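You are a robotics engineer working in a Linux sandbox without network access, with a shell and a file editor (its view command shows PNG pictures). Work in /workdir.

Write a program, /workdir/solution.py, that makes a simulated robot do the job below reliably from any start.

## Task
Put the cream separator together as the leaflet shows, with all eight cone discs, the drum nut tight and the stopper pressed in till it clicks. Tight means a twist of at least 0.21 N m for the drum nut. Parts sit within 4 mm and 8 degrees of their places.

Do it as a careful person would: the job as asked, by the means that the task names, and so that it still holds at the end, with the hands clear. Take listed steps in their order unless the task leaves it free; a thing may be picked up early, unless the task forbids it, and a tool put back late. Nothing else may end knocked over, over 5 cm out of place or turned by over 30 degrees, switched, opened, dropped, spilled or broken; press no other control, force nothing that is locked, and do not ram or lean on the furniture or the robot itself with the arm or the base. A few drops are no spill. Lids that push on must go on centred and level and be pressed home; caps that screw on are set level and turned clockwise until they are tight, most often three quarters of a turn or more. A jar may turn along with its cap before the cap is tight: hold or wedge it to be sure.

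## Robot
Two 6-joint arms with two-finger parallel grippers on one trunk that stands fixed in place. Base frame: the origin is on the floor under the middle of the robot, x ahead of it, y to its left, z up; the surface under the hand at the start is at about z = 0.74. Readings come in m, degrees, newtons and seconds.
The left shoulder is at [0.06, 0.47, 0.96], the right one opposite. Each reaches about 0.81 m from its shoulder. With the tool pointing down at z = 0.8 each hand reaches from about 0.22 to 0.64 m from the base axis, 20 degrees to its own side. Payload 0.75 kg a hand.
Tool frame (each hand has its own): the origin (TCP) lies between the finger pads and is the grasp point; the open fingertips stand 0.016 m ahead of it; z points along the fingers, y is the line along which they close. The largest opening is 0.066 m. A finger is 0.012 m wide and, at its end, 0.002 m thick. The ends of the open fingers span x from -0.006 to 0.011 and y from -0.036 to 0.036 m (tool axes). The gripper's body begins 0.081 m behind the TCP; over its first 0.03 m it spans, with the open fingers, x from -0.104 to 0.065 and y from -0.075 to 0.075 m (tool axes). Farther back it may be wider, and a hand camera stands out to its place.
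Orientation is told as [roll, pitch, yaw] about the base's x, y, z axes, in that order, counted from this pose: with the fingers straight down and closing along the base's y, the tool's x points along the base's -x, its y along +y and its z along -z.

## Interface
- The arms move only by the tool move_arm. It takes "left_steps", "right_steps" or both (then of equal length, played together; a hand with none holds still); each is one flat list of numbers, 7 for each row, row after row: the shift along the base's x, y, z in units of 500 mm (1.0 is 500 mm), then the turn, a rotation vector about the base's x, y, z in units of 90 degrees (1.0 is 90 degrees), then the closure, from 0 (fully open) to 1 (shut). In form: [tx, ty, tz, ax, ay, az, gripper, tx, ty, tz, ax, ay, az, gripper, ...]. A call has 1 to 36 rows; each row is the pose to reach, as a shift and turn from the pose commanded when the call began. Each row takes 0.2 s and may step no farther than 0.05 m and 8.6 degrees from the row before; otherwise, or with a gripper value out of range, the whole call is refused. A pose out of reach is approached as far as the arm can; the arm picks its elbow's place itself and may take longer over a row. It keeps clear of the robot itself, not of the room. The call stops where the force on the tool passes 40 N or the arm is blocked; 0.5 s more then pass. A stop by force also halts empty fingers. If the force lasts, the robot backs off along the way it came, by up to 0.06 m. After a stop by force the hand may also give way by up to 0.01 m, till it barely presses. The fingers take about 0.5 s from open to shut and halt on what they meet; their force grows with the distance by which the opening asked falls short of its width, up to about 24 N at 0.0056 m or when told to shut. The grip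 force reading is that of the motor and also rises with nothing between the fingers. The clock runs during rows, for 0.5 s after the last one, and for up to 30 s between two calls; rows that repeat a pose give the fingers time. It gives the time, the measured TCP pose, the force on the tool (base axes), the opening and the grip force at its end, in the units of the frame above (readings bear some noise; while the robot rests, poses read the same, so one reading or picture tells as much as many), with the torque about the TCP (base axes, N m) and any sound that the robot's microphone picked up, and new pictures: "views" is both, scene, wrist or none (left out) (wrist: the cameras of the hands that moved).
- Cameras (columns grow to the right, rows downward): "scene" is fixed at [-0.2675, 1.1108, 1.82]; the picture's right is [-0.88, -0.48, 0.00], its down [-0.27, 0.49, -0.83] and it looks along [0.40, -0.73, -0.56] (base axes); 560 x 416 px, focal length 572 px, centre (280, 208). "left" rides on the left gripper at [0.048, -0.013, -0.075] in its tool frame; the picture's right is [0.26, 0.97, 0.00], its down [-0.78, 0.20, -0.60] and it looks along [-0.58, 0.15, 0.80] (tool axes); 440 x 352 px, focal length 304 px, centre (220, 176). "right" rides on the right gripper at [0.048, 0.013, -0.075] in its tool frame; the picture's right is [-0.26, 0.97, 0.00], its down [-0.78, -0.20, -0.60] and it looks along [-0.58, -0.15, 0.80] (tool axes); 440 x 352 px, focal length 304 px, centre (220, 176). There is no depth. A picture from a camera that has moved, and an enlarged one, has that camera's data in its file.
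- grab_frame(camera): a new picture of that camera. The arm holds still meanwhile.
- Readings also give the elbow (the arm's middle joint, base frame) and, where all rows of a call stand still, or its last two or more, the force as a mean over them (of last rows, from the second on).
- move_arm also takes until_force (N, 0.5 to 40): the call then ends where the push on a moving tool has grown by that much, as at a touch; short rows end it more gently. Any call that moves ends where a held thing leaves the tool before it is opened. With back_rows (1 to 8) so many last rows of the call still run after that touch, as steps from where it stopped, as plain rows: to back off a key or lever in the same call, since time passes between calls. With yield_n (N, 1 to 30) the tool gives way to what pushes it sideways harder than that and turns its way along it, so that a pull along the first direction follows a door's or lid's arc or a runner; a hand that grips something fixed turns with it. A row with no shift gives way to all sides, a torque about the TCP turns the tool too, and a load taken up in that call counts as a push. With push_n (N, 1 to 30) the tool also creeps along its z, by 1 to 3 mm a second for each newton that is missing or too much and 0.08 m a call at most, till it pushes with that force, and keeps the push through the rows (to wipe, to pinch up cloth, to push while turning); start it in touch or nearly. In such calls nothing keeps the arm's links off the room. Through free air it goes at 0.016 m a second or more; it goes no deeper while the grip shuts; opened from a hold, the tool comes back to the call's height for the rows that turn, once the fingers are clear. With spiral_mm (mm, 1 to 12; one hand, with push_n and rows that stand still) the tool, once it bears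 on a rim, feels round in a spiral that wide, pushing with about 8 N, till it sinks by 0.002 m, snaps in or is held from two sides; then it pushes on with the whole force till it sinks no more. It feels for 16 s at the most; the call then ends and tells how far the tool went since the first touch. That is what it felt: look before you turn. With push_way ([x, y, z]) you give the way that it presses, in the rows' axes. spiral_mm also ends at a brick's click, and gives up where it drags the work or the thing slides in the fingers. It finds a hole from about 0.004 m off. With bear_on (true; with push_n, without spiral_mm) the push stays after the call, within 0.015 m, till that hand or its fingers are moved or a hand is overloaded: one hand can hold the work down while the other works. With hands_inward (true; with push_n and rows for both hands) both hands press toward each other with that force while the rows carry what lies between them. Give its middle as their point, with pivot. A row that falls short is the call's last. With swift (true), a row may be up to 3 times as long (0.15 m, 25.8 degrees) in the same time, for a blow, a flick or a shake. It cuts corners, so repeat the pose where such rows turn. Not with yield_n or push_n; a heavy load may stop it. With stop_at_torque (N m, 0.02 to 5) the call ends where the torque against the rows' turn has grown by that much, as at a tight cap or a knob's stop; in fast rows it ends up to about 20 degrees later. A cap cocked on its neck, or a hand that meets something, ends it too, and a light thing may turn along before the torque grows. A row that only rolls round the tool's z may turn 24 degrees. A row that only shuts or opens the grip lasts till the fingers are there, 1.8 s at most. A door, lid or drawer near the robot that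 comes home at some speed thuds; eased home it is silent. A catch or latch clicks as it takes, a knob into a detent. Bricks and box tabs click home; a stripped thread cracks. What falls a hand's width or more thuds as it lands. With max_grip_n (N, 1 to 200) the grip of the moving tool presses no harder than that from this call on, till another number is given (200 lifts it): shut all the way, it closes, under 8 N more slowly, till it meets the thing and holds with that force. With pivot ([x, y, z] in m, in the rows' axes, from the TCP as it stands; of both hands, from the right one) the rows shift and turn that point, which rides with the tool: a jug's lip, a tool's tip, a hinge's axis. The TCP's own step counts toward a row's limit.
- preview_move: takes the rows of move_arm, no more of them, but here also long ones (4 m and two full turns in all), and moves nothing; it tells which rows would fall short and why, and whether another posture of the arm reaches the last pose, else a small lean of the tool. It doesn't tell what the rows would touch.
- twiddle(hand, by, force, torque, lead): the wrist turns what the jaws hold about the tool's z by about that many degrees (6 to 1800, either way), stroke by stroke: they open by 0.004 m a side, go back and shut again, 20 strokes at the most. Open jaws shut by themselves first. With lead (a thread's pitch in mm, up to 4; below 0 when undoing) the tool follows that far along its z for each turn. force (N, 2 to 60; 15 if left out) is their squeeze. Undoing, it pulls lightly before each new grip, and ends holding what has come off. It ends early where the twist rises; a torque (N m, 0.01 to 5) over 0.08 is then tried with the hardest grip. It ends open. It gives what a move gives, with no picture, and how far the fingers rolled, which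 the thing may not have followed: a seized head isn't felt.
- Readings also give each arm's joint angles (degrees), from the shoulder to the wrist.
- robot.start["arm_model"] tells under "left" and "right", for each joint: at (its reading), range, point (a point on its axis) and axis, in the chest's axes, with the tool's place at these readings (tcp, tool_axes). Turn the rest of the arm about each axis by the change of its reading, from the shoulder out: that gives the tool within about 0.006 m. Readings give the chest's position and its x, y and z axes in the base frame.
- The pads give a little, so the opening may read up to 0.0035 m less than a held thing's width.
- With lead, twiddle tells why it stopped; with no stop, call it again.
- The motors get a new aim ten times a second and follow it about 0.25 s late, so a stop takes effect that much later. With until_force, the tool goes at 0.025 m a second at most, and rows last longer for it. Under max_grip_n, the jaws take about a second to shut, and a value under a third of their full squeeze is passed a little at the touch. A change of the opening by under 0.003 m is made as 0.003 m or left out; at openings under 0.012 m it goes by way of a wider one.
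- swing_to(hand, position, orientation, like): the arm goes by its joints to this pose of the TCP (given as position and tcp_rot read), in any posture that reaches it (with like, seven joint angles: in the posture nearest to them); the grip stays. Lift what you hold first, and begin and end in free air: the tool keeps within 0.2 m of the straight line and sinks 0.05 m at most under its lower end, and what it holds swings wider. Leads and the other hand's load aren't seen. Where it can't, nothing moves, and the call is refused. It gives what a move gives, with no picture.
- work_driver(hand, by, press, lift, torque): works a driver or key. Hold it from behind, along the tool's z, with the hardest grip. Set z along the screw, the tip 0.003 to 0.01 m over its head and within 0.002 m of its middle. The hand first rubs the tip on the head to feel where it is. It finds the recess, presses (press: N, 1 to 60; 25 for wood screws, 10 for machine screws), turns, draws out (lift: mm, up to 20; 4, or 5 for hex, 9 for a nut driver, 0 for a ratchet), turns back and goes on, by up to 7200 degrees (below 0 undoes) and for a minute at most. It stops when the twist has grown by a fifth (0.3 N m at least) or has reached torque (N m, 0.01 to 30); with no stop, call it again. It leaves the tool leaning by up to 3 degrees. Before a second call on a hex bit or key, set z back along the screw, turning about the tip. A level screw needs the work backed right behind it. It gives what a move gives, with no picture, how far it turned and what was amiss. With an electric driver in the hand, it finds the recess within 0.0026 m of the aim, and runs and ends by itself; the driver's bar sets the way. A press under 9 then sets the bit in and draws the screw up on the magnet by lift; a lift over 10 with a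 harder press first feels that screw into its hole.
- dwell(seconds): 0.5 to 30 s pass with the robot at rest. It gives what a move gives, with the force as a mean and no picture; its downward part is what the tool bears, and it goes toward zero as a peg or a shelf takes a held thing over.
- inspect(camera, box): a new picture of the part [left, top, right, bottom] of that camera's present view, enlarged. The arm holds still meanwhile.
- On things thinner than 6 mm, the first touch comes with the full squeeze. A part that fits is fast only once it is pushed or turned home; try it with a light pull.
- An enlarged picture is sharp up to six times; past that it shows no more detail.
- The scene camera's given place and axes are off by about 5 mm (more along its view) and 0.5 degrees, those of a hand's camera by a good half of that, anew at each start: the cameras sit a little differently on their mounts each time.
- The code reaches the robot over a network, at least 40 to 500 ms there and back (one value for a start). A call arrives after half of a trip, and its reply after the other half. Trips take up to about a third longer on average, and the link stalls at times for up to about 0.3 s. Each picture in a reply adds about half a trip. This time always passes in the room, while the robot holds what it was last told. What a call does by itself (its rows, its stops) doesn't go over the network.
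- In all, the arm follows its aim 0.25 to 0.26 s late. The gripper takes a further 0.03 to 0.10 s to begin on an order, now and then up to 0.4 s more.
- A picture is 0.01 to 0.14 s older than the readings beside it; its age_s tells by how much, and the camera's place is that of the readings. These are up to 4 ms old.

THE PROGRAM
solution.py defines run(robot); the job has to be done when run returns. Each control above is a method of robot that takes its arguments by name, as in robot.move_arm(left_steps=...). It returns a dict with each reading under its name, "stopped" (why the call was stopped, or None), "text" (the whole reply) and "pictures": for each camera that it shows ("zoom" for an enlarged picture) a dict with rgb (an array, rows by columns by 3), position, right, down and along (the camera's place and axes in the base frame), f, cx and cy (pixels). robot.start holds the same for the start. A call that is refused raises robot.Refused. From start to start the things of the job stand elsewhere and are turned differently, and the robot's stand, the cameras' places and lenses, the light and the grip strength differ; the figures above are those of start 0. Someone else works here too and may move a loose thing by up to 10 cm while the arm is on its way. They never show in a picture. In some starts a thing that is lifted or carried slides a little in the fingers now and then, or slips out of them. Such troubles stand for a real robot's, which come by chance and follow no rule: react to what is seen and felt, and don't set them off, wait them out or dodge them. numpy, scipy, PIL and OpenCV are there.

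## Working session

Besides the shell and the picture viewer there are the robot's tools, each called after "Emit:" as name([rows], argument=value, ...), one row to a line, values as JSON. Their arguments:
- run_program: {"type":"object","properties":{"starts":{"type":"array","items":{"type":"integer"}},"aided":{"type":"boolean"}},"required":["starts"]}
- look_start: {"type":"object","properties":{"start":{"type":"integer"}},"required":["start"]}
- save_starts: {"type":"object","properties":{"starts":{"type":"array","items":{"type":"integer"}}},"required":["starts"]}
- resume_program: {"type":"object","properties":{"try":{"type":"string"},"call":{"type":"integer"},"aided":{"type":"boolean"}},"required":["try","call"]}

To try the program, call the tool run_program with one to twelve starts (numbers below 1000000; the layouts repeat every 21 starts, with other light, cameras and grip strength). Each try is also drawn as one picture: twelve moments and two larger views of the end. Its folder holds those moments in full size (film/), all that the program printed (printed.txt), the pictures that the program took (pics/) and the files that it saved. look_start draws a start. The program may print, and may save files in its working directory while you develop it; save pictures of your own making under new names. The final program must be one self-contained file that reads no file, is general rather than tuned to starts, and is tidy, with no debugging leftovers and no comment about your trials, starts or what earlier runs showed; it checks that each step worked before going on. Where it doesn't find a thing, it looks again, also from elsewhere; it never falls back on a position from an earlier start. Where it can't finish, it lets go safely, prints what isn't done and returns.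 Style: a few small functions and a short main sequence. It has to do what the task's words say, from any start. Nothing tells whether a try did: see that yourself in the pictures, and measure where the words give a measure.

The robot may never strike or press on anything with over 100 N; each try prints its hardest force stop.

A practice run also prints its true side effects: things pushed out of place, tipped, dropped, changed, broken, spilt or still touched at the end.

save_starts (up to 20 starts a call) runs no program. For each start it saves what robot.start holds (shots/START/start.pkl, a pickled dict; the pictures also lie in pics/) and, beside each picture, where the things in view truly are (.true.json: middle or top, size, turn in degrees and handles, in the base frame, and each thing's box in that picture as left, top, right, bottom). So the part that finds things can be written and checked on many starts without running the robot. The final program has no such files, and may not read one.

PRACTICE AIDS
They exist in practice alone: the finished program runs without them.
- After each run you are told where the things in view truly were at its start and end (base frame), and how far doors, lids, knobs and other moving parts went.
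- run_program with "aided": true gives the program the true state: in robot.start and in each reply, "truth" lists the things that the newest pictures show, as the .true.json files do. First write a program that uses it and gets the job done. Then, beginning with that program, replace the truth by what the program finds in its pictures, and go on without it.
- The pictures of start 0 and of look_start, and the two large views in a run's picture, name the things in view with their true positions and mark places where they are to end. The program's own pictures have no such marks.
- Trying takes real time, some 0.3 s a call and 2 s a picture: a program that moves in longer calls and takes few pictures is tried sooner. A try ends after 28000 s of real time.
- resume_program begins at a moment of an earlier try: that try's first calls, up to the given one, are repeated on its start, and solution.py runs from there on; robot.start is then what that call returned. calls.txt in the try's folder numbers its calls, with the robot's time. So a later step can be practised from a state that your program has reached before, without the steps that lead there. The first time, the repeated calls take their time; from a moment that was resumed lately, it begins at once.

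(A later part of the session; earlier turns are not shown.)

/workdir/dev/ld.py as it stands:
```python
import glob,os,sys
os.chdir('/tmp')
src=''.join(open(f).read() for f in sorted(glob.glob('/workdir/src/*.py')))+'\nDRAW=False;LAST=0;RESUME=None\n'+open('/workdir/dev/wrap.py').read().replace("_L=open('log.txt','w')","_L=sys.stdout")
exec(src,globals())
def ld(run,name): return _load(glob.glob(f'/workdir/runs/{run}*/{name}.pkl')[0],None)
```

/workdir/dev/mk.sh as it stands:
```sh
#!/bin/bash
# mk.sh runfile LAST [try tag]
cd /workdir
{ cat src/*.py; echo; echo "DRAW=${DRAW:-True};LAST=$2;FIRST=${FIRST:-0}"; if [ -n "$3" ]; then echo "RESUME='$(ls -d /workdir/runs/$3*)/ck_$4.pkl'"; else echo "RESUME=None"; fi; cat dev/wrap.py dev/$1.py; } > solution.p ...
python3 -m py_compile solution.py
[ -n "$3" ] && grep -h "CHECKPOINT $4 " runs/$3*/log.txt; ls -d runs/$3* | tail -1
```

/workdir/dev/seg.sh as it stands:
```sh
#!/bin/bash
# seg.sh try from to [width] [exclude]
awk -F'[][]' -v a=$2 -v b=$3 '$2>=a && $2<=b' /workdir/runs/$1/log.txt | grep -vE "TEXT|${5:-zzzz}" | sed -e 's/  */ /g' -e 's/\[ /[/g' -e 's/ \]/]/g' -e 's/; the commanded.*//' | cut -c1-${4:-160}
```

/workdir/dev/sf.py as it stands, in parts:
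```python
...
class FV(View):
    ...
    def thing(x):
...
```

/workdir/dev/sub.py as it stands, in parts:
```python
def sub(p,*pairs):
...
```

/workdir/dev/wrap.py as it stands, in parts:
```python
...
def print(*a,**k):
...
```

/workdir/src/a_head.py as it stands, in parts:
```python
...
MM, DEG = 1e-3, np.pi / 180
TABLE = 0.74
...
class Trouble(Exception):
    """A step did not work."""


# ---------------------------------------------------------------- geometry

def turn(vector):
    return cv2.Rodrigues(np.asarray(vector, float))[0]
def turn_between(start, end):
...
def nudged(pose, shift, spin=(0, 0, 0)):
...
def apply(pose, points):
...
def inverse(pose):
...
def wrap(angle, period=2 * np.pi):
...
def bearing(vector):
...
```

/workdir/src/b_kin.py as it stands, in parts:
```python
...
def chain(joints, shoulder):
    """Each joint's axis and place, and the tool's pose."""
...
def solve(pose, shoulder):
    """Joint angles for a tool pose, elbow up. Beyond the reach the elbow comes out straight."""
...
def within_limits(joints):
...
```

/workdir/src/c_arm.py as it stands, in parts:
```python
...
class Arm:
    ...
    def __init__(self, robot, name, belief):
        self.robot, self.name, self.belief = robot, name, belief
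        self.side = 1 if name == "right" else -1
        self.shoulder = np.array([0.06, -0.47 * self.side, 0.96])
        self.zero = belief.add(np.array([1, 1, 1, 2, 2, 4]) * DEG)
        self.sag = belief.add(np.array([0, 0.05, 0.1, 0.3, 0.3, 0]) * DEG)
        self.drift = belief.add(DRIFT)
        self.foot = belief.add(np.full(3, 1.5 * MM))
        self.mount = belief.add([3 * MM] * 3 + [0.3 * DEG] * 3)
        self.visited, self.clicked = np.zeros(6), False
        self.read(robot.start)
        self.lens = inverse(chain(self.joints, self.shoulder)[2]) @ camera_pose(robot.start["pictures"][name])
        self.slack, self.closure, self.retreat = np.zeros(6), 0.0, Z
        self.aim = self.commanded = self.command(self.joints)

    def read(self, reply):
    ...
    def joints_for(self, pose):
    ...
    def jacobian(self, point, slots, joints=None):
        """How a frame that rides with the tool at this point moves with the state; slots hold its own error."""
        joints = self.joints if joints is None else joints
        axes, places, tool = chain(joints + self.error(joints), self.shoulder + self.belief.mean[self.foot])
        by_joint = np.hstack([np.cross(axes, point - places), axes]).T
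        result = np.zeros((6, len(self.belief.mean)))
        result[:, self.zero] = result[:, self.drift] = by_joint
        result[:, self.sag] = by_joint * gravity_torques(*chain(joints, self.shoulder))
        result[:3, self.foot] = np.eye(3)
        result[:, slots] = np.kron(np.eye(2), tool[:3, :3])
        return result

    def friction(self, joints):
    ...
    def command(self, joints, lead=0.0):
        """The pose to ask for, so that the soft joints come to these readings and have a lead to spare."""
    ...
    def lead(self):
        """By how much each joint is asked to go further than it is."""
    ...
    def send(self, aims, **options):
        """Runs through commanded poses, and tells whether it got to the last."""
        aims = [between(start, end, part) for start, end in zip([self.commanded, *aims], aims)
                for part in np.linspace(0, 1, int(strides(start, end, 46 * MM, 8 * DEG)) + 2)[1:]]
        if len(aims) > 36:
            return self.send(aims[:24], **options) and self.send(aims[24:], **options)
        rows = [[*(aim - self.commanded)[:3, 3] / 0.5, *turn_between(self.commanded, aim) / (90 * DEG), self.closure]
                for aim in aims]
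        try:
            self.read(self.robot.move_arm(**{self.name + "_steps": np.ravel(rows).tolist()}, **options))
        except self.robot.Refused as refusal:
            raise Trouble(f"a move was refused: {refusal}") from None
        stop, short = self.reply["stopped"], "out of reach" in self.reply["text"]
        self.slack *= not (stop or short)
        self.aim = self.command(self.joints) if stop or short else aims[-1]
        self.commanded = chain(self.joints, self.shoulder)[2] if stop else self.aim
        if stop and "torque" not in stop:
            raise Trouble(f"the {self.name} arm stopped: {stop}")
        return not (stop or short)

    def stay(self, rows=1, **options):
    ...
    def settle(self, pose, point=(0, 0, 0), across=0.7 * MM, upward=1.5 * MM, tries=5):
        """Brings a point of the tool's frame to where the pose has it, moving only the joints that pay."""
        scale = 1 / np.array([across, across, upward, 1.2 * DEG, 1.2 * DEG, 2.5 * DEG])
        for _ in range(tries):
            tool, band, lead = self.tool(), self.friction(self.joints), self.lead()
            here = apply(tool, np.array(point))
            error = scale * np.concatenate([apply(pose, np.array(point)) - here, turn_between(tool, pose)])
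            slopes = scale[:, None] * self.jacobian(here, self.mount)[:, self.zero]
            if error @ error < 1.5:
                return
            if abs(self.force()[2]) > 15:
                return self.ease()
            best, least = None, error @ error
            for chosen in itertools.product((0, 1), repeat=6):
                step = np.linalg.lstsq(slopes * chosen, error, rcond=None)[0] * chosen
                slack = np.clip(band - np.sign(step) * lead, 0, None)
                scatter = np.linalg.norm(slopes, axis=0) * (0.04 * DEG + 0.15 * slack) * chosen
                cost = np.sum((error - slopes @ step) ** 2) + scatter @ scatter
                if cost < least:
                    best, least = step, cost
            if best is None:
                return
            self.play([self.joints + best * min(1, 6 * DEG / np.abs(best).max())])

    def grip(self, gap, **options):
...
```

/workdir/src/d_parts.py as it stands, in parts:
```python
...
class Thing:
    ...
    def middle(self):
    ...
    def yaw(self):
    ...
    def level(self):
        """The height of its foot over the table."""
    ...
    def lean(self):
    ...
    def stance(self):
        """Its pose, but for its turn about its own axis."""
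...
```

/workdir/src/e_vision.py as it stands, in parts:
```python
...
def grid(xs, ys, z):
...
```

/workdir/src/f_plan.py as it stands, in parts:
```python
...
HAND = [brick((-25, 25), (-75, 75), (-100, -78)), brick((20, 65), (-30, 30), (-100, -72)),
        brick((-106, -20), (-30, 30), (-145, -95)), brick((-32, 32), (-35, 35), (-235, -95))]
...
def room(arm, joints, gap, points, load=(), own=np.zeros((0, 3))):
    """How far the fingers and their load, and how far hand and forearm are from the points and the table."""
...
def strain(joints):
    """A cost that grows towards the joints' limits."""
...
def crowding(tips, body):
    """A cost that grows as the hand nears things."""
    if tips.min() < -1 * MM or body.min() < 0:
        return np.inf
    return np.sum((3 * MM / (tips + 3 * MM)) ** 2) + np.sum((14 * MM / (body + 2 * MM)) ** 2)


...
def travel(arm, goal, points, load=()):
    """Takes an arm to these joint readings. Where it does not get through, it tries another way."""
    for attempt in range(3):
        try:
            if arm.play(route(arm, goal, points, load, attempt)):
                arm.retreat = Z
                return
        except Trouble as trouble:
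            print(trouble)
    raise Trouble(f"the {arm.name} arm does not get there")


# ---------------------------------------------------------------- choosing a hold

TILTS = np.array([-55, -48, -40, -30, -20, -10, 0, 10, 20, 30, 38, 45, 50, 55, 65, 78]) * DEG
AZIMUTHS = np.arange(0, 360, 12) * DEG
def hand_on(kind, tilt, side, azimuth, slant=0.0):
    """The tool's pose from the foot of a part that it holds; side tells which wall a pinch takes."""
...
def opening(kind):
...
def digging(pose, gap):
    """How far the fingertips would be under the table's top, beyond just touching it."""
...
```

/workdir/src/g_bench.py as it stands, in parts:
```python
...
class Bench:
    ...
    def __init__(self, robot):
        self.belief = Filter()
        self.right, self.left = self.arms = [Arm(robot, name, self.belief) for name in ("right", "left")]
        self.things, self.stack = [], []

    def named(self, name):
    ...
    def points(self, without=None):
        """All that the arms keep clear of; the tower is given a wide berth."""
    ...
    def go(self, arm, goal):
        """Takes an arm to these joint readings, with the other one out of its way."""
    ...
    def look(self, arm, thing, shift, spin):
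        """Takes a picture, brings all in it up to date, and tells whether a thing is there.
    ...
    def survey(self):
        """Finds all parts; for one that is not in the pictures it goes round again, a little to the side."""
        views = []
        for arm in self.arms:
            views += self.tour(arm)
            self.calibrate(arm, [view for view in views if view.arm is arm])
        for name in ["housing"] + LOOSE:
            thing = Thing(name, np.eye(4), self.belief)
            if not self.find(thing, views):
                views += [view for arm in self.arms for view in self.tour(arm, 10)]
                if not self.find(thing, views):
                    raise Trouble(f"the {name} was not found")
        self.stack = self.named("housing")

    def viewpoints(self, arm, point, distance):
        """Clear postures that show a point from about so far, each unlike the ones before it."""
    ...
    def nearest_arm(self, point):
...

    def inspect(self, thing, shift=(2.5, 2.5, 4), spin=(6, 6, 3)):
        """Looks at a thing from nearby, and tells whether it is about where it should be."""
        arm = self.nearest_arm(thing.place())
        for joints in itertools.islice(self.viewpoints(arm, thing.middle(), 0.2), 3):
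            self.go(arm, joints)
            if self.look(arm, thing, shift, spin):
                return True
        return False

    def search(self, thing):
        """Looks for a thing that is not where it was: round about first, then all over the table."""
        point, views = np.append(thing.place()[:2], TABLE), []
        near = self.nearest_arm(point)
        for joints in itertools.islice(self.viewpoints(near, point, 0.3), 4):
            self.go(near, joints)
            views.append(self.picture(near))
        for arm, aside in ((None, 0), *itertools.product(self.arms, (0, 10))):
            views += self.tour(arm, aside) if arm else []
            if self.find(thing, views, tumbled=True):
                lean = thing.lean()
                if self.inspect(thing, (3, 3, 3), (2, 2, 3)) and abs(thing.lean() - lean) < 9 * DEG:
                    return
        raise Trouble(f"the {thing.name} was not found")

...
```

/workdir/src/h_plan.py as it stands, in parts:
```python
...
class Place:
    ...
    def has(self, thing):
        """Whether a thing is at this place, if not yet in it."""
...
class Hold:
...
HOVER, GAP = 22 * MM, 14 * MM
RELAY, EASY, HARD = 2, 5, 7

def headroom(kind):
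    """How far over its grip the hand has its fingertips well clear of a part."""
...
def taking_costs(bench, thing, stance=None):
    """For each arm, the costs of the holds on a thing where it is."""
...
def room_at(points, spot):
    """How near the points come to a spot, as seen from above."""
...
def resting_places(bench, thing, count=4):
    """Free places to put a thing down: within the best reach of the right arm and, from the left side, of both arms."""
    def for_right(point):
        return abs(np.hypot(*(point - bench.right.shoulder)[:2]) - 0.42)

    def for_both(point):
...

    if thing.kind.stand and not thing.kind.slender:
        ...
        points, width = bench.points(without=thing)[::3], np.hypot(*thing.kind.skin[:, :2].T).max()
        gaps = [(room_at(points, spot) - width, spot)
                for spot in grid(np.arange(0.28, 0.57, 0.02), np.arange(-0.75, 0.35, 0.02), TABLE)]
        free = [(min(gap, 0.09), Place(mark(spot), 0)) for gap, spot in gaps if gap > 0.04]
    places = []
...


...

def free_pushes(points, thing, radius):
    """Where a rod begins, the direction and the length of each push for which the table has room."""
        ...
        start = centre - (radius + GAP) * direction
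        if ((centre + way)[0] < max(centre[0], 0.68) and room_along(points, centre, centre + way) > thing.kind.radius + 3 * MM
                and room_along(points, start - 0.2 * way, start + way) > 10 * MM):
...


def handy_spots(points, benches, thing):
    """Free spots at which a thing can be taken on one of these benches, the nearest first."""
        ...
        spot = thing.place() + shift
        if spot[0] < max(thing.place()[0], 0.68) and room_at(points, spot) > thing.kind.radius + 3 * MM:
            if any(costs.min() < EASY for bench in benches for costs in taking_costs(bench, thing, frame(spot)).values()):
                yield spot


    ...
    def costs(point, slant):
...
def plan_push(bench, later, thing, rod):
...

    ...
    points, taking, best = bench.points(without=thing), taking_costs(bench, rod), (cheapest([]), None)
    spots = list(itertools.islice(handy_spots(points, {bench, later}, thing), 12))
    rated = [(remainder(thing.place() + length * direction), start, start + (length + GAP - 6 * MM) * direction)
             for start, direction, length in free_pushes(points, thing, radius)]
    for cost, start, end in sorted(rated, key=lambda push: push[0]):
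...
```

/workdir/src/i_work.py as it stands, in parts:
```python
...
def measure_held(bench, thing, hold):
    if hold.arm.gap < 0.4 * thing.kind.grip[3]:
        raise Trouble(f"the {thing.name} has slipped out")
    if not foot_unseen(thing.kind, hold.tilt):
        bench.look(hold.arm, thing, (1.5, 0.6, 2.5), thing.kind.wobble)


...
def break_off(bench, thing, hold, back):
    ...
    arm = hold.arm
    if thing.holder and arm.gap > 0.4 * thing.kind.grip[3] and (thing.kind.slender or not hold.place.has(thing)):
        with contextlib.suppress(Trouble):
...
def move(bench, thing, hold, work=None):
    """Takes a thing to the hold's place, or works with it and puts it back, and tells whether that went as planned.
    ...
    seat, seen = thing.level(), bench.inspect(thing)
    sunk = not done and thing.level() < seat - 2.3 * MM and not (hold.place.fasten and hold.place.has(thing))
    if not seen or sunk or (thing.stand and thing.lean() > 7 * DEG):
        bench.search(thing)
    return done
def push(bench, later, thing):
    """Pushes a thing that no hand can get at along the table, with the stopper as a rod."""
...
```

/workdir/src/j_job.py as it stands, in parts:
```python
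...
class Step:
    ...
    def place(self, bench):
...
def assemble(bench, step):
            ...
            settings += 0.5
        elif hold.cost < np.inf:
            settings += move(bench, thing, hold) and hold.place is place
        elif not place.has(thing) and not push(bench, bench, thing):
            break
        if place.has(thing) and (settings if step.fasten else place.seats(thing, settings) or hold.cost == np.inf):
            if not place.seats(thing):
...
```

View /workdir/runs/054_start73/film.png

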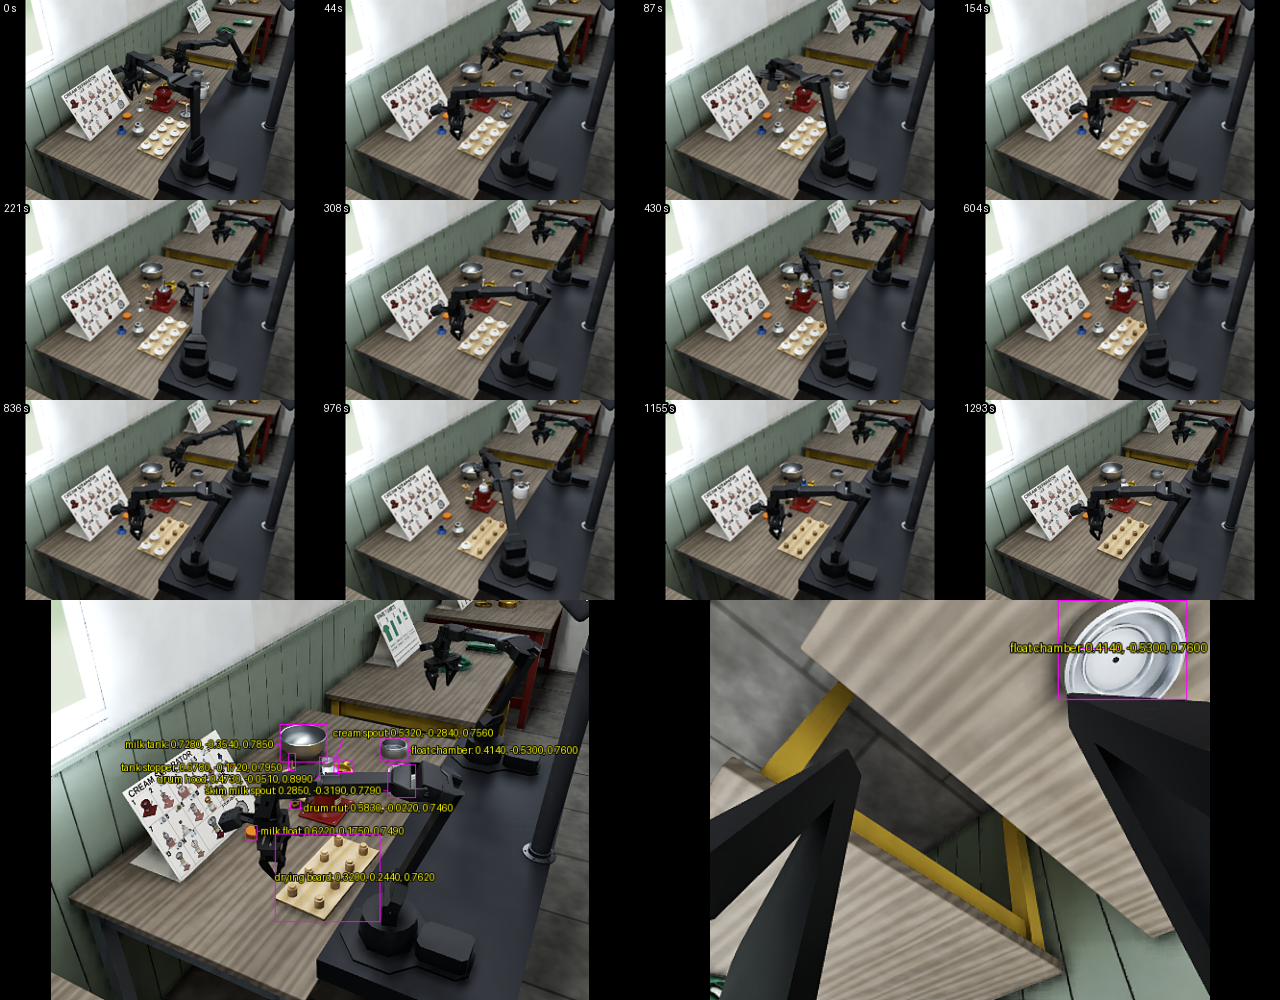

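```bash
cd /workdir; cat > /tmp/t9.py <<'EOF'
exec(open('/workdir/dev/ld.py').read())
log=lambda *a:0
for ck in ('ck_0','ck_13'):
    b=ld('054_start73',ck)[0];t=b.named('drum nut')[0];print(ck,t.place().round(3).tolist(),b.stack[0].place().round(3).tolist(),b.stack[0].yaw()/DEG)
    c=taking_costs(b,t)
    for arm in c: print(arm.name,{round(x/DEG):round(y,1) for x,y in zip(TILTS,c[arm].min(axis=(1,2))) if y<1e3})
    pts=b.points(without=t);kind=t.kind
    for arm in b.arms:
        best=[]
        for tilt in TILTS:
            for az in AZIMUTHS:
                pose=t.stance()@hand_on(kind,tilt,1,az);j=arm.joints_for(pose)
                if within_limits(j) and within_limits(solve(pose,arm.shoulder)+[0,0,8*DEG,0,0,0]):
                    tips,body=room(arm,j,opening(kind),pts)
                    jh=arm.joints_for(nudged(pose,headroom(kind)*Z))
                    best.append((min(tips.min(),body.min())/MM,round(tilt/DEG),round(az/DEG),(tips/MM).round(),(body/MM).round(),(j/DEG).round(),round(digging(pose,opening(kind))/MM,1),round(strain(jh),1)))
        for x in sorted(best,key=lambda x:-x[0])[:4]: print(arm.name,*x[1:])
    rod=b.named('stopper')[0];c=taking_costs(b,rod)
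    for arm in c: print('rod',arm.name,{round(x/DEG):round(y,1) for x,y in zip(TILTS,c[arm].min(axis=(1,2))) if y<1e3})
    spots=list(itertools.islice(handy_spots(pts,{b},t),12));print([((s-t.place())[:2]/MM).round().tolist() for s in spots])
    print([(round(bearing(d)/DEG),round(l/MM)) for s,d,l in free_pushes(pts,t,15.6*MM)])
EOF
python3 /tmp/t9.py; ls runs | grep -E "start(10|31|52|73)$"
```

```text
ck_0 [0.581, -0.016, 0.74] [0.472, -0.046, 0.74] 0.6491596256624633
right {}
left {}
right 50 72 [ 6. 10. -4. -8. -9. 28.] [-10.   3.   9.   4.  35.] [ 32.  65.  53.  61.  35. -84.] 0.0 0.3
right 55 72 [  6.  10.  -5.  -7. -10.  28.] [-10.  -5.   9.   4.  39.] [ 31.  65.  56.  75.  35. -98.] 0.0 0.4
right 45 72 [  6.  10.  -4.  -8. -10.  30.] [-10.  10.   9.   4.  33.] [ 32.  66.  49.  48.  38. -71.] 0.0 0.3
right -48 252 [ 10.   6.  -7.  -5.  29. -10.] [-10.  -4.  -9.   4.  35.] [32. 65. 53. 58. 36. 99.] 0.0 0.3
left 45 300 [19.  2.  2.  5. -9. -4.] [-7.  9. 23. 17. 65.] [-39.  67.  46. -36.  26.  49.] 0.0 0.4
left 55 300 [ 19.   3.  -1.   5. -10.   1.] [-3.  5. 23. 14. 74.] [-38.  65.  56. -77.  18.  90.] 0.0 0.6
left -48 120 [  3.  19.   5.  -3.   2. -10.] [-2. 23. -3. 16. 68.] [ -38.   66.   52.  -49.   21. -118.] 0.0 0.4
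left 50 300 [ 19.   2.  -2.   4. -10.  -2.] [-6.  9. 23. 15. 69.] [-38.  66.  52. -54.  20.  66.] 0.0 0.5
rod right {-55: np.float64(2.4), -48: np.float64(1.7), -40: np.float64(1.3), -30: np.float64(1.9), 38: np.float64(1.0), 45: np.float64(1.4), 50: np.float64(1.7), 55: np.float64(2.1), 65: np.float64(6.1), 78: np.float64(16.8)}
rod left {}
[[20.0, 40.0], [0.0, -60.0], [-20.0, -60.0], [20.0, -60.0], [40.0, -60.0], [0.0, -80.0], [-20.0, -80.0], [20.0, -80.0], [40.0, -80.0], [-60.0, 80.0], [0.0, -100.0], [60.0, -80.0]]
[(0, 25), (0, 40), (0, 55)]
ck_13 [0.581, -0.016, 0.74] [0.472, -0.045, 0.74] 0.5786378811262559
right {}
left {}
right 55 72 [  6.   7.  -4.  -7. -10.  30.] [-10.  -3.   8.   4.  41.] [ 31.  65.  58.  75.  34. -98.] 0.0 0.4
right 50 72 [ 6.  7. -4. -7. -8. 30.] [-11.   2.   8.   3.  37.] [ 31.  65.  54.  62.  35. -85.] 0.0 0.3
right 55 60 [ 7.  2. -7. -7. -9. 23.] [-11.  -2.  -6.  -9.  18.] [  34.   61.   66.   89.   21. -104.] 0.0 0.5
right -40 252 [  8.   4.  -7.  -5.  33. -10.] [-11.  -4.  13.   3.  34.] [ 33.  66.  46.  39.  41. 117.] 0.0 0.3
left 55 300 [19.  3. 24.  6. 36. -0.] [-1.  6. 23. 19. 74.] [-38.  65.  57. -77.  18.  90.] 0.0 0.6
left -48 120 [ 2. 19.  5. 22.  2. 36.] [-3. 23. -2. 18. 69.] [ -38.   66.   52.  -48.   22. -118.] 0.0 0.4
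left 50 300 [19.  2. 23.  5. 36. -3.] [-7. 15. 23. 19. 69.] [-38.  66.  52. -53.  20.  66.] 0.0 0.4
left 45 300 [19.  2. 22.  5. 36. -4.] [-8. 24. 23. 18. 65.] [-39.  67.  46. -36.  26.  49.] 0.0 0.4
rod right {-55: np.float64(2.4), -48: np.float64(1.8), -40: np.float64(1.3), -30: np.float64(1.6), 38: np.float64(1.0), 45: np.float64(1.4), 50: np.float64(1.8), 55: np.float64(2.1), 65: np.float64(6.1), 78: np.float64(17.7)}
rod left {}
[[0.0, 20.0], [-20.0, 20.0], [20.0, 20.0], [0.0, 40.0], [-20.0, 40.0], [20.0, 40.0], [40.0, 40.0], [0.0, -60.0], [0.0, 60.0], [-20.0, -60.0], [20.0, -60.0], [-20.0, 60.0]]
[(0, 25), (0, 40), (0, 55)]
007_start10
028_start31
042_start10
044_start10
045_start10
054_start73
```

```bash
cd /workdir; for r in 028_start31 042_start10 044_start10 045_start10; do echo $r; grep -E "MOVE (drum nut|stopper)|MOVED.*nut|GAVE|ALL DONE" runs/$r/log.txt | cut -c1-150; done; ls runs/*/ck_0.pkl | sed 's/runs.//; s/.ck_0.pkl//' | awk -F_start '{l=$2%21; a[l]=a[l]" "$0} END{for(l in a) print l, a[l]}' | sort -n | awk '{s=$1":"; for(i=(NF>4?NF-2:2);i<=NF;i++) s=s" "$i; print s}'
```

```text
028_start31
042_start10
[644]  MOVE drum nut [0.581, -0.017, 0.74] left cost 43.8 tilt 55 side 1 az 300 0 to drum base [0.472, -0.046]
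[687] GAVE UP the left arm stopped: stopped in row 4 (left hand): the force on the tool passed its limit at 40 N (the readings are from after the stop
044_start10
[644]  MOVE drum nut [0.581, -0.017, 0.74] left cost 43.8 tilt 55 side 1 az 300 0 to drum base [0.472, -0.046]
[692] GAVE UP the left arm stopped: stopped in row 5 (left hand): the force on the tool passed its limit at 40 N (the readings are from after the stop
045_start10
[644]  MOVE drum nut [0.581, -0.017, 0.74] left cost 43.7 tilt 55 side 1 az 300 0 to drum base [0.472, -0.046]
[866]  MOVED True drum nut rel [  0.5   0.7 196.8] lean [-1.2 -0.9] yaw -33 aside 0.2 over -0.3
[866] ALL DONE
0: 037_start0 038_start0 050_start63
1: 037_start1 041_start1 050_start64
2: 036_start2 037_start2 042_start2
3: 048_start45 049_start45 050_start66
4: 037_start4 038_start4 050_start67
5: 037_start5 041_start5 051_start68
6: 037_start6 042_start6 047_start27
7: 037_start7 041_start7 051_start70
8: 038_start8 041_start8 051_start71
9: 051_start72
10: 028_start31 042_start10 054_start73
11: 028_start32 051_start74
12: 042_start12 043_start12 046_start54
13: 029_start34 051_start76
14: 029_start35 054_start77
15: 048_start36 049_start36 054_start78
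16: 029_start37 054_start79
17: 042_start17 043_start17 046_start59
18: 029_start39 054_start81
19: 029_start40 054_start82
```

```bash
cd /workdir; cat > /tmp/t9.py <<'EOF'
exec(open('/workdir/dev/ld.py').read())
log=lambda *a:0
b=ld('054_start73','ck_13')[0];t=b.named('drum nut')[0]
pts=b.points(without=t);kind=t.kind;arm=b.left
for tilt in np.array([45,50,55,60,65,70])*DEG:
    row=[]
    for az in np.arange(282,310,3)*DEG:
        pose=t.stance()@hand_on(kind,tilt,1,az);j=arm.joints_for(pose)
        tips,body=room(arm,j,opening(kind),pts)
        row.append(f'{tips.min()/MM:3.0f}/{body.min()/MM:3.0f}:{body.argmin()}{" " if within_limits(j) else "*"}q{j[1]/DEG:.0f},{j[4]/DEG:.0f}')
    print(round(tilt/DEG),' '.join(row))
pose=t.stance()@hand_on(kind,55*DEG,1,300*DEG);P=apply(inverse(pose),pts)
d=(HAND[0][1][:,:3]@P.T+HAND[0][1][:,3:]).max(axis=0);i=np.argsort(d)[:4];print(P[i]/MM,(pts[i]-b.stack[0].place())/MM)
EOF
python3 /tmp/t9.py; ls runs/054_start73/pics | wc -l; python3 - <<'EOF'
import cv2
im=cv2.imread('/workdir/runs/054_start81/film/00_0s.png');print(im.shape)
EOF
```

```text
45   6/  6:0*q77,48   3/  4:0*q74,43   0/  1:0*q72,39   0/ -2:0*q70,36  -0/ -4:0*q69,32  -2/ -7:0 q68,29  -4/ -8:0 q67,26  -3/ -9:0 q66,24  -4/-11:0 q66,22  -5/-10:0 q65,20
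50   7/ 10:0*q74,42   7/  7:0*q72,38   4/  5:0*q70,34   1/  2:0*q69,31   3/ -1:0 q67,27  -0/ -4:0 q66,24  -3/ -7:0 q66,20  -1/ -9:0 q65,17  -3/ -8:0 q64,15  -4/ -9:0*q64,12
55   6/  6:1*q73,40   6/  6:1*q71,36   6/  6:1*q69,32   5/  6:1*q68,28   4/  4:0 q67,25   2/  1:0 q66,21  -0/ -1:0 q65,18   1/ -3:0 q64,14  -3/ -7:0*q64,11  -5/-10:0*q63,8
60   6/ -3:1*q73,39   4/ -3:1*q71,35   5/ -3:1*q70,32   5/ -3:1*q68,28   4/ -3:1 q67,25   3/ -3:1 q66,22   3/ -3:1 q65,19   2/ -3:1 q65,16  -1/ -3:0 q64,13  -4/ -6:0*q64,11
65   4/-12:1*q74,40   4/-12:1*q72,37   3/-12:1*q70,34   4/-12:1*q69,31   3/-12:1 q68,28   3/-12:1 q67,25   3/-12:1 q66,23   2/-12:1*q65,20   0/-12:1*q65,18  -3/-12:1*q64,17
70   2/-21:1*q75,42   2/-21:1*q73,39   2/-21:1*q72,37   2/-21:1*q70,34   2/-21:1*q69,32   2/-21:1*q68,30   2/-21:1*q67,28   2/-21:1*q67,26   1/-21:1*q66,25  -1/-21:1*q66,24
[[-24.3 -74.1 -83.4]
 [-24.3 -74.1 -83.4]
 [-17.6 -74.1 -78.7]
 [-24.9 -76.2 -94.6]] [[14.3 45.2 85.8]
 [14.3 45.2 85.8]
 [14.3 45.2 77.7]
 [ 8.1 51.8 92.8]]
246
(400, 640, 3)
```

```bash
cd /workdir; for f in runs/0[3-5]*/log.txt; do awk -v f=$f '/ MOVE /{m=$3" "$4} /left the tool|slipped out/{if($0~/STOPPED/||$0~/TROUBLE the [a-z ]* has slipped/){n=$1; gsub(/[][]/,"",n); if(n-last>5) print f,n,m; last=n}}' $f; done | sed 's/runs.//; s/.log.txt//' | awk '{k=$1; sub(/^[0-9]*_/,"",k); print}' | column -c 160; ls -d runs/0[3-5]* | wc -l
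```

```text
76bash: column: command not found
```

```bash
cd /workdir; for f in runs/0[3-5]*/log.txt; do awk -v f=$f '/ MOVE /{m=$3" "$4} /left the tool|slipped out/{if($0~/STOPPED/||$0~/TROUBLE the [a-z ]* has slipped/){n=$1; gsub(/[][]/,"",n); if(n-last>5) print f,n,m; last=n}}' $f; done | sed 's/runs.//; s/.log.txt//' ; grep -c " MOVED " runs/05[014]*/log.txt | awk -F: '{s+=$2} END{print s}'
```

```text
037_start0 1405 drum nut
037_start0 1575 drum nut
037_start4 730 drum hood
037_start4 1480 bowl [0.609,
037_start4 1521 bowl [0.514,
037_start5 1001 drum nut
037_start6 1185 drum nut
037_start6 1334 drum nut
037_start7 1044 drum nut
038_start0 152 drum hood
039_start0 155 
047_start27 56 stopper [0.565,
051_start70 1479 bowl [0.646,
051_start76 785 drum nut
054_start79 173 disc carrier
054_start81 996 drum nut
054_start81 1035 drum nut
054_start81 1316 drum nut
377
```

```bash
cd /workdir; dev/seg.sh 054_start78 1150 1192 150 'settle|straight| go |truth|likeness'; python3 dev/mont.py /tmp/m.png 2 0.6 runs/054_start78/look_1171.jpg runs/054_start78/look_1188.jpg runs/054_start79/look_0182.jpg runs/054_start79/look_0202.jpg; dev/seg.sh 054_start79 180 202 150 'settle|straight| go |truth|likeness'
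```

```text
[1150] look r free sup 0.64/645 ch [-0.4 -0.2 -0.6 0.1 0.5 -1.7] bowl rel [221.1 -293.9 -1.4] lean [0.7 -0.2] | 
[1150] FOUND bowl [0.746, -0.601, 0.739]
[1150] MOVED False bowl rel [221.1 -293.9 -1.4] lean [0.7 -0.2] yaw -1 aside 367.4 over -247.0
[1150] MOVE bowl [0.746, -0.601, 0.739] right cost 0.4 tilt 20 side -1 az 300 0 to float chamber [0.526, -0.308]
[1151] grip 66.0 -> 65.9 0.0 moved [0.4 0.1 0.1]
[1153] look r free sup 0.71/208 ch [-1. 1. -0.2 0. -0. 0.] bowl rel [220.1 -292.9 -1.5] lean [0.6 -0.2] | 
[1163] look r free sup 0.47/179 ch [0.1 -0.1 0.3 0.1 -0.2 0.4] bowl rel [220.2 -293. -1.2] lean [0.5 -0.3] | 
[1169] grip 0.0 -> 2.6 33.1 moved [0.5 0.3 0.5]
[1171] look r held BAD sup 0.00/0 ch [0. 0. 0. 0. 0. 0.] bowl rel [216.2 -291.7 9.] lean [1.6 -0.6] | 
[1173] look r held BAD sup 0.00/0 ch [0. 0. 0. 0. 0. 0.] bowl rel [6.4 -0.8 278.2] lean [-1.6 -0.1] | 
[1175] look r held BAD sup 0.00/0 ch [0. 0. 0. 0. 0. 0.] bowl rel [0.4 -0.6 259.9] lean [-0.4 -0.] | 
[1188] look r held BAD sup 0.00/0 ch [0. 0. 0. 0. 0. 0.] bowl rel [1.6 -0.6 247.7] lean [-0.7 -0.1] | 
[1190] grip 12.6 -> 12.5 0.1 moved [-1.1 -1.4 -2.8]
[1192] grip 66.0 -> 65.9 0.0 moved [1.9 0.4 1.3]
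[180] look r free BAD sup 0.18/548 ch [0. 0. 0. 0. 0. 0.] disc carrier rel [0. -0.1 118.] lean [0. 0.] | 
[182] look r free sup 0.31/542 ch [-2.5 -2.8 -1.3 -7.1 -18.1 -0.] disc carrier rel [-2.6 -3. 116.7] lean [-17.8 7.] | 
[182] MOVED False disc carrier rel [-2.6 -3. 116.7] lean [-17.8 7.] yaw 24 aside 3.9 over 8.4
[182] MOVE disc carrier [0.528, -0.201, 0.857] right cost 1.7 tilt 10 side 1 az 348 348 to drum base [0.53, -0.198]
[183] grip 66.0 -> 66.0 0.1 moved [-0.1 0.2 0.3]
[185] look r free BAD sup 0.12/678 ch [0. 0. -0. 0. 0. 0.] disc carrier rel [-2.6 -3. 116.7] lean [-17.8 7.] | 
[185] TROUBLE the disc carrier is not where it was
[188] grip 66.0 -> 66.0 0.1 moved [0. 0.2 0.7]
[190] look r free BAD sup 0.15/554 ch [0. 0. 0. 0. 0. 0.] disc carrier rel [-0. -0.1 118.] lean [0. 0.] | 
[192] look r free sup 0.33/529 ch [-2. -2.8 -2.4 -9. -19.4 0.] disc carrier rel [-2.1 -3. 115.6] lean [-19. 8.8] | 
[192] SEARCH disc carrier [0.528, -0.201, 0.856]
[202] look r free sup 0.44/466 ch [-0.7 0. -0. -0. 1.7 -0.] disc carrier rel [-74.7 11.5 27.9] lean [-54.8 -0.3] | 
[202] FOUND disc carrier [0.456, -0.187, 0.768]
[202] MOVED False disc carrier rel [-74.7 11.5 27.9] lean [-54.8 -0.3] yaw 0 aside 75.7 over -62.4
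[202] MOVE disc carrier [0.456, -0.187, 0.768] right cost 7.5 tilt -55 side 1 az 0 132 to drum base [0.53, -0.198]
```

View /tmp/m.png

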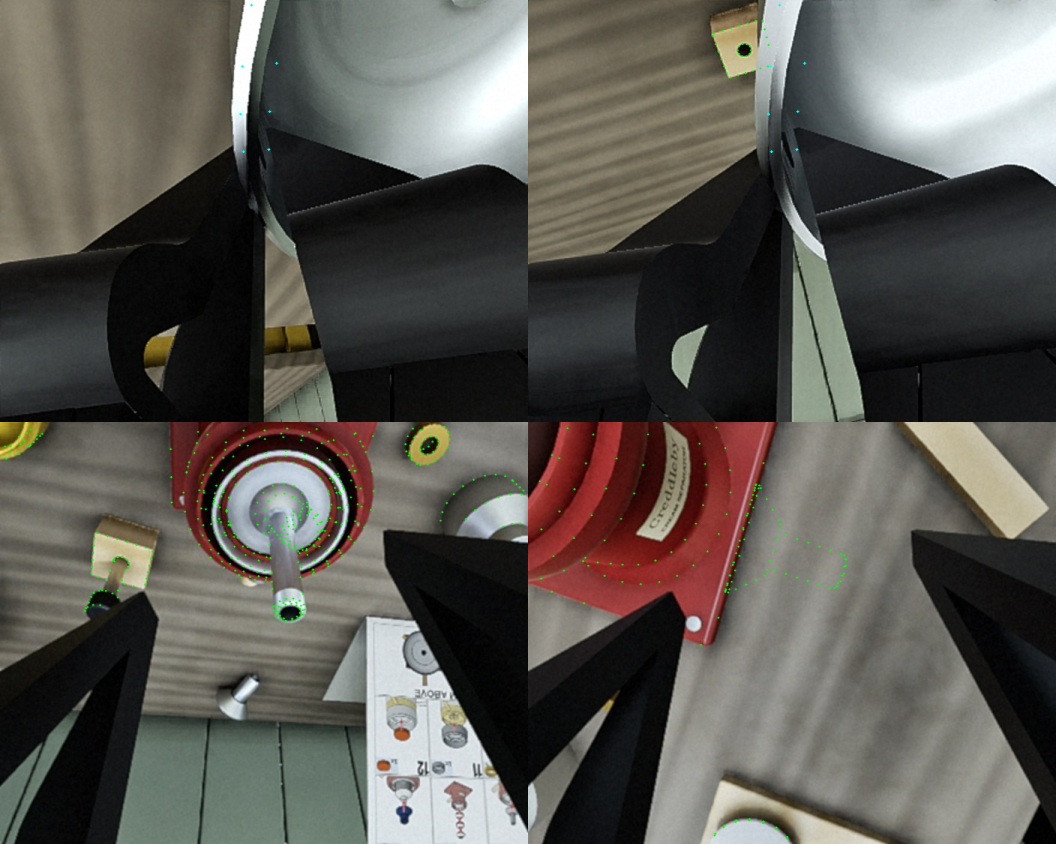

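```bash
cd /workdir; cat runs/0[45]*/log.txt | awk '/ MOVE /{if($3!="peck"&&$3!="laydown")m=$3"_"$4; sub(/_\[.*/,"",m)} / grip 0.0 /{g[m]=g[m]" "$5} END{for(m in g) print m, g[m]}' | python3 -c "
import sys,numpy as np
for l in sys.stdin:
    a=l.split();v=np.sort(np.array(a[1:],float));print(a[0],len(v),v[:6],np.median(v),v[-4:])
"; grep -h "look r held" runs/05[014]*/log.txt | grep " bowl rel" | awk '{for(i=1;i<=NF;i++) if($i=="sup") print $(i+1)}' | tr '\n' ' '
```

```text
drum_nut 296 [ 0.   0.   0.  29.6 29.6 29.6] 30.7 [31.1 31.1 31.1 31.1]
necked_disc 34 [25.9 26.1 26.2 26.2 26.3 26.4] 26.9 [27.2 27.2 27.3 27.3]
skim_milk 22 [6.8 7.  7.  7.1 7.1 7.1] 7.3 [7.6 7.6 7.6 7.6]
drum_base 41 [12.7 12.7 12.8 12.8 12.8 12.8] 13.0 [13.1 13.1 13.1 13.2]
cone_disc 250 [55.4 55.4 55.4 55.4 55.4 55.4] 56.6 [57.  57.  57.  57.1]
cream_spout 22 [6.4 6.7 6.7 6.7 6.9 7. ] 7.1 [7.3 7.3 7.3 7.4]
stopper 68 [19.1 21.8 21.8 21.8 21.9 22. ] 22.2 [22.3 22.3 22.3 22.3]
disc_carrier 50 [19.8 19.8 19.8 19.8 19.8 19.9] 20.55 [20.9 20.9 20.9 20.9]
drum_hood 43 [35.  35.1 35.2 35.2 35.2 35.2] 36.1 [36.8 36.8 36.9 37. ]
float_chamber 22 [6.4 6.7 6.8 6.9 7.  7. ] 7.45 [7.6 7.6 7.7 7.8]
bowl 22 [2.5 2.5 2.6 2.6 2.6 2.6] 3.2 [3.6 3.8 4.  4. ]
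float 44 [51.4 51.8 51.9 52.  52.  52. ] 52.3 [52.8 53.  53.  53.2]
sealing_ring 40 [0.  0.  0.  0.  0.  2.7] 3.8 [ 4.2  4.2  4.2 15. ]
0.58/374 0.65/373 0.64/369 0.66/369 0.63/288 0.57/288 0.58/288 0.57/284 0.44/200 0.77/196 0.71/196 0.66/208 0.57/303 0.49/304 0.65/300 0.63/293 0.64/292 0.63/292 0.64/451 0.51/442 0.53/443 0.53/443 0.52/382 0.51/389 0.52/389 0.53/389 0.54/391 0.53/390 0.52/390 0.67/441 0.61/441 0.62/441 0.61/437 0.49/288 0.62/296 0.58/296 0.59/296 0.70/441 0.63/441 0.64/441 0.62/441 0.63/261 0.59/261 0.60/261 0.60/261 0.29/302 0.62/292 0.66/292 0.64/268 0.00/0 0.00/0 0.00/0 0.00/0 0.79/148 0.79/148 0.79/151 0.80/147 
```

```bash
cd /workdir; cat > /tmp/e.py <<'EOF'
exec(open('/workdir/dev/sub.py').read())
sub('a_head.py','''    """A step did not work."""
''','''    """A step did not work."""


class Slip(Trouble):
    """What a hand held has left it."""
''')
sub('c_arm.py','''        self.aim = self.commanded = self.command(self.joints)
''','''        self.aim = self.command(self.joints)
''','''zip([self.commanded, *aims], aims)''','''zip([self.aim, *aims], aims)''',
'''        rows = [[*(aim - self.commanded)[:3, 3] / 0.5, *turn_between(self.commanded, aim) / (90 * DEG), self.closure]
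                for aim in aims]
''','''        rows = [[*(aim - self.aim)[:3, 3] / 0.5, *turn_between(self.aim, aim) / (90 * DEG), self.closure] for aim in aims]
''','''        self.slack *= not (stop or short)
        self.aim = self.command(self.joints) if stop or short else aims[-1]
        self.commanded = chain(self.joints, self.shoulder)[2] if stop else self.aim
        if stop and "torque" not in stop:
            raise Trouble(f"the {self.name} arm stopped: {stop}")
        return not (stop or short)
''','''        self.aim = aims[-1]
        if stop or short:
            self.rebase(0.0)
        if stop and "torque" not in stop:
            raise (Slip if "left the tool" in stop else Trouble)(f"the {self.name} arm {stop}")
        return not (stop or short)

    def rebase(self, lead):
        """Reckons the commanded pose anew from the readings, since a stop leaves it unknown."""
        self.slack = np.zeros(6)
        self.aim = self.command(self.joints, lead)

    def holds(self, kind):
        return self.gap > 0.3 * kind.grip[3]
''','''            best, least = None, error @ error
''','''            best, least = None, 0.99 * error @ error
''')
sub('f_plan.py','''    if tips.min() < -1 * MM or body.min() < 0:
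        return np.inf
    return np.sum((3 * MM / (tips + 3 * MM)) ** 2) + np.sum((14 * MM / (body + 2 * MM)) ** 2)
''','''    if tips.min() < -2 * MM or body.min() < -4 * MM:
        return np.inf
    return np.sum((3 * MM / (tips + 3 * MM)) ** 2) + np.sum((14 * MM / (body.clip(0) + 2 * MM)) ** 2 - 20 * body.clip(max=0) / MM)
''','''                arm.retreat = Z
                return
        except Trouble as trouble:
''','''                arm.retreat = Z
                if np.abs(arm.slack).max() > 1.5 * DEG:
                    arm.rebase(arm.lead())
                return
        except Slip:
            raise
        except Trouble as trouble:
''')
sub('g_bench.py','''        self.things, self.stack = [], []
''','''        self.things, self.stack, self.edge = [], [], None
''','''        self.stack = self.named("housing")
''','''        self.stack = self.named("housing")
        self.edge = min(thing.place()[1] - thing.kind.radius for thing in self.things)
''','''                lean = thing.lean()
                if self.inspect(thing, (3, 3, 3), (2, 2, 3)) and abs(thing.lean() - lean) < 9 * DEG:
''','''                lean = thing.lean()
                if self.inspect(thing, (3, 3, 3), (2, 2, 3), sightings=2) and abs(thing.lean() - lean) < 9 * DEG:
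''','''    def inspect(self, thing, shift=(2.5, 2.5, 4), spin=(6, 6, 3)):
        """Looks at a thing from nearby, and tells whether it is about where it should be."""
        arm = self.nearest_arm(thing.place())
        for joints in itertools.islice(self.viewpoints(arm, thing.middle(), 0.2), 3):
            self.go(arm, joints)
            if self.look(arm, thing, shift, spin):
                return True
        return False
''','''    def inspect(self, thing, shift=(2.5, 2.5, 4), spin=(6, 6, 3), sightings=1):
        """Looks at a thing from up to three sides, and tells whether it is seen so often about where it should be."""
        arm = self.nearest_arm(thing.place())
        for joints in itertools.islice(self.viewpoints(arm, thing.middle(), 0.2), 3):
            self.go(arm, joints)
            sightings -= self.look(arm, thing, shift, spin)
            if not sightings:
                return True
        return False
''')
sub('h_plan.py','''RELAY, EASY, HARD = 2, 5, 7''','''RELAY, EASY, HARD, CRAMPED = 2, 5, 7, 50''',
'''        gaps = [(room_at(points, spot) - width, spot)
                for spot in grid(np.arange(0.28, 0.57, 0.02), np.arange(-0.75, 0.35, 0.02), TABLE)]
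''','''        gaps = [(room_at(points, spot) - width, spot)
                for spot in grid(np.arange(0.28, 0.57, 0.02), np.arange(bench.edge + 0.04, 0.35, 0.02), TABLE)]
''','''def handy_spots(points, benches, thing):''','''def handy_spots(points, benches, thing):''',
'''        if spot[0] < max(thing.place()[0], 0.68) and room_at(points, spot) > thing.kind.radius + 3 * MM:
''','''        if safe(benches[0], thing, spot) and room_at(points, spot) > thing.kind.radius + 3 * MM:
''','''            if any(costs.min() < EASY for bench in benches for costs''','''            if any(costs.min() < EASY for bench in set(benches) for costs''',
'''handy_spots(points, {bench, later}, thing)''','''handy_spots(points, (bench, later), thing)''',
'''def free_pushes(points, thing, radius):''','''def safe(bench, thing, spot):
    """Whether a thing can be pushed to a spot without nearing the table's edge or the end of the arms' reach."""
    return spot[0] < max(thing.place()[0], 0.68) and spot[1] > min(thing.place()[1], bench.edge + 0.04)


def free_pushes(bench, points, thing, radius):''','''        if ((centre + way)[0] < max(centre[0], 0.68) and room_along''','''        if (safe(bench, thing, centre + way) and room_along''',
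'''free_pushes(points, thing, radius)]''','''free_pushes(bench, points, thing, radius)]''')
sub('i_work.py','''    if hold.arm.gap < 0.4 * thing.kind.grip[3]:
        raise Trouble(f"the {thing.name} has slipped out")
''','''    if not hold.arm.holds(thing.kind):
        raise Slip(f"the {thing.name} has slipped out")
''','''thing.holder and arm.gap > 0.4 * thing.kind.grip[3] and''','''thing.holder and arm.holds(thing.kind) and''',
'''    sunk = not done and thing.level() < seat - 2.3 * MM and not (hold.place.fasten and hold.place.has(thing))
    if not seen or sunk or (thing.stand and thing.lean() > 7 * DEG):
''','''    placed, rise = hold.place.has(thing), thing.level() - seat
    astray = not done and (rise < -2.3 * MM and not (placed and hold.place.fasten) or rise > 6 * MM and not placed)
    if not seen or astray or (thing.stand and thing.lean() > 7 * DEG):
''')
sub('j_job.py','''        elif hold.cost < np.inf:
            settings += move(bench, thing, hold) and hold.place is place
        elif not place.has(thing) and not push(bench, bench, thing):
            break
''','''        elif hold.cost > CRAMPED and not place.has(thing) and push(bench, bench, thing):
            continue
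        elif hold.cost < np.inf:
            settings += move(bench, thing, hold) and hold.place is place
''')
s=open('/workdir/dev/wrap.py').read()
s=s.replace("    return r\ndef checkpoint","    if 'edge' not in r[0].__dict__: r[0].edge=min(t.place()[1]-t.kind.radius for t in r[0].things)\n    return r\ndef checkpoint")
open('/workdir/dev/wrap.py','w').write(s)
EOF
python3 /tmp/e.py; dev/mk.sh r1 20; (NOROUTE=1 timeout 570 python3 dev/dry.py 054_start73 054_start81 054_start78 050_start66 047_start27 > /tmp/d1.out 2>&1 &  NOROUTE=1 timeout 570 python3 dev/dry.py 046_start54 046_start59 054_start79 054_start82 051_start70 > /tmp/d2.out 2>&1; wait); cat /tmp/d1.out /tmp/d2.out | cut -c1-150
```

```text
runs/054_start82
== 054_start73 housing [0.472, -0.046, 0.74]
   NO PUSH drum nut
   --
   drum nut [0.58, -0.02] left cost 48.0 tilt 55 az 300 0 to drum base [0.47, -0.05]
   --
   89s
== 054_start81 housing [0.471, -0.046, 0.74]
   --
   necked disc [0.67, -0.08] right cost 5.3 tilt 45 az 36 96 to drum base [0.47, -0.05]
   --
   104s
== 054_start78 housing [0.526, -0.309, 0.74]
   push drum nut [0.69, -0.32] [-19.  60.] cost 29.2 tilt 20 az 48 12 17s
     lay [0.34, -0.79] yaw -96 tilt 76 {-55: np.float64(1.9), -48: np.float64(1.7), -40: np.float64(2.0), 45: np.float64(2.8), 50: np.float64(1.8), 55
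   push drum nut [0.67, -0.27] [-5. 48.] cost 9.5 tilt -40 az 84 252 10s
     lay [0.34, -0.79] yaw -96 tilt -90 {-55: np.float64(1.9), -48: np.float64(1.7), -40: np.float64(2.0), 45: np.float64(2.8), 50: np.float64(1.8), 5
   float [0.73, -0.24] right cost 8.0 tilt 38 az 12 108 to mark [0.38, -0.64]
   --
   disc carrier [0.56, 0.03] right cost 6.7 tilt 38 az 36 288 to drum base [0.53, -0.31]
   necked disc [0.54, 0.14] left cost 5.4 tilt 10 az 336 324 to mark [0.5, 0.04]
   --
   201s
== 050_start66 housing [0.522, -0.147, 0.74]
== 046_start54 housing [0.525, -0.207, 0.74]
   push drum nut [0.69, -0.15] [-44.  49.] cost 50.1 tilt 38 az 324 48 15s
     lay [0.5, -0.7] yaw -120 tilt 90 {-55: np.float64(1.9), -48: np.float64(1.6), -40: np.float64(1.7), -30: np.float64(46.6), 45: np.float64(2.3), 5
   push drum nut [0.65, -0.11] [-42.  47.] cost 10.0 tilt 45 az 240 24 18s
     lay [0.5, -0.7] yaw -120 tilt 90 {-55: np.float64(1.9), -48: np.float64(1.6), -40: np.float64(1.7), -30: np.float64(46.6), 45: np.float64(2.3), 5
   --
   disc carrier [0.62, 0.08] left cost 5.2 tilt 30 az 324 288 to mark [0.34, -0.15]
   drum hood [0.53, 0.25] left cost 3.7 tilt 20 az 324 264 to mark [0.28, -0.13]
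   drum nut [0.62, -0.07] right cost 4.5 tilt 45 az 0 12 to drum base [0.52, -0.21]
   --
   196s
== 046_start59 housing [0.526, -0.201, 0.74]
   push necked disc [0.69, -0.14] [-42.  47.] cost 48.8 tilt 45 az 336 36 12s
     lay [0.29, -0.19] yaw -48 tilt 90 {-55: np.float64(2.7), -48: np.float64(2.9), -40: np.float64(7.0), 45: np.float64(3.8), 50: np.float64(2.6), 55
   push necked disc [0.65, -0.1] [-42.  47.] cost 9.4 tilt 45 az 312 48 15s
     lay [0.29, -0.19] yaw -48 tilt 90 {-55: np.float64(2.7), -48: np.float64(2.9), -40: np.float64(7.0), 45: np.float64(3.8), 50: np.float64(2.6), 55
   --
   disc carrier [0.63, 0.03] left cost 6.7 tilt 45 az 324 336 to mark [0.36, -0.12]
   necked disc [0.62, -0.06] right cost 6.1 tilt 50 az 0 324 to drum base [0.53, -0.2]
   drum hood [0.54, 0.2] left cost 3.2 tilt 10 az 336 264 to mark [0.3, -0.08]
   --
   float [0.63, 0.18] left cost 3.9 tilt 20 az 336 276 to mark [0.3, -0.08]
   stopper [0.25, -0.14] right cost 4.6 tilt -48 az 144 168 to bowl [0.53, -0.2]
   221s
== 054_start79 housing [0.53, -0.199, 0.74]
   --
   disc carrier [0.71, -0.2] right cost 7.7 tilt 38 az 36 348 to drum base [0.53, -0.2]
   necked disc [0.53, 0.12] left cost 4.1 tilt 20 az 276 276 to mark [0.3, -0.13]
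   --
   float [0.62, 0.12] left cost 4.5 tilt 30 az 324 336 to mark [0.34, -0.11]
   144s
== 054_start82 housing [0.474, -0.251, 0.74]
```

```bash
cd /workdir; dev/mk.sh r1 20
```

```text
runs/054_start82
```

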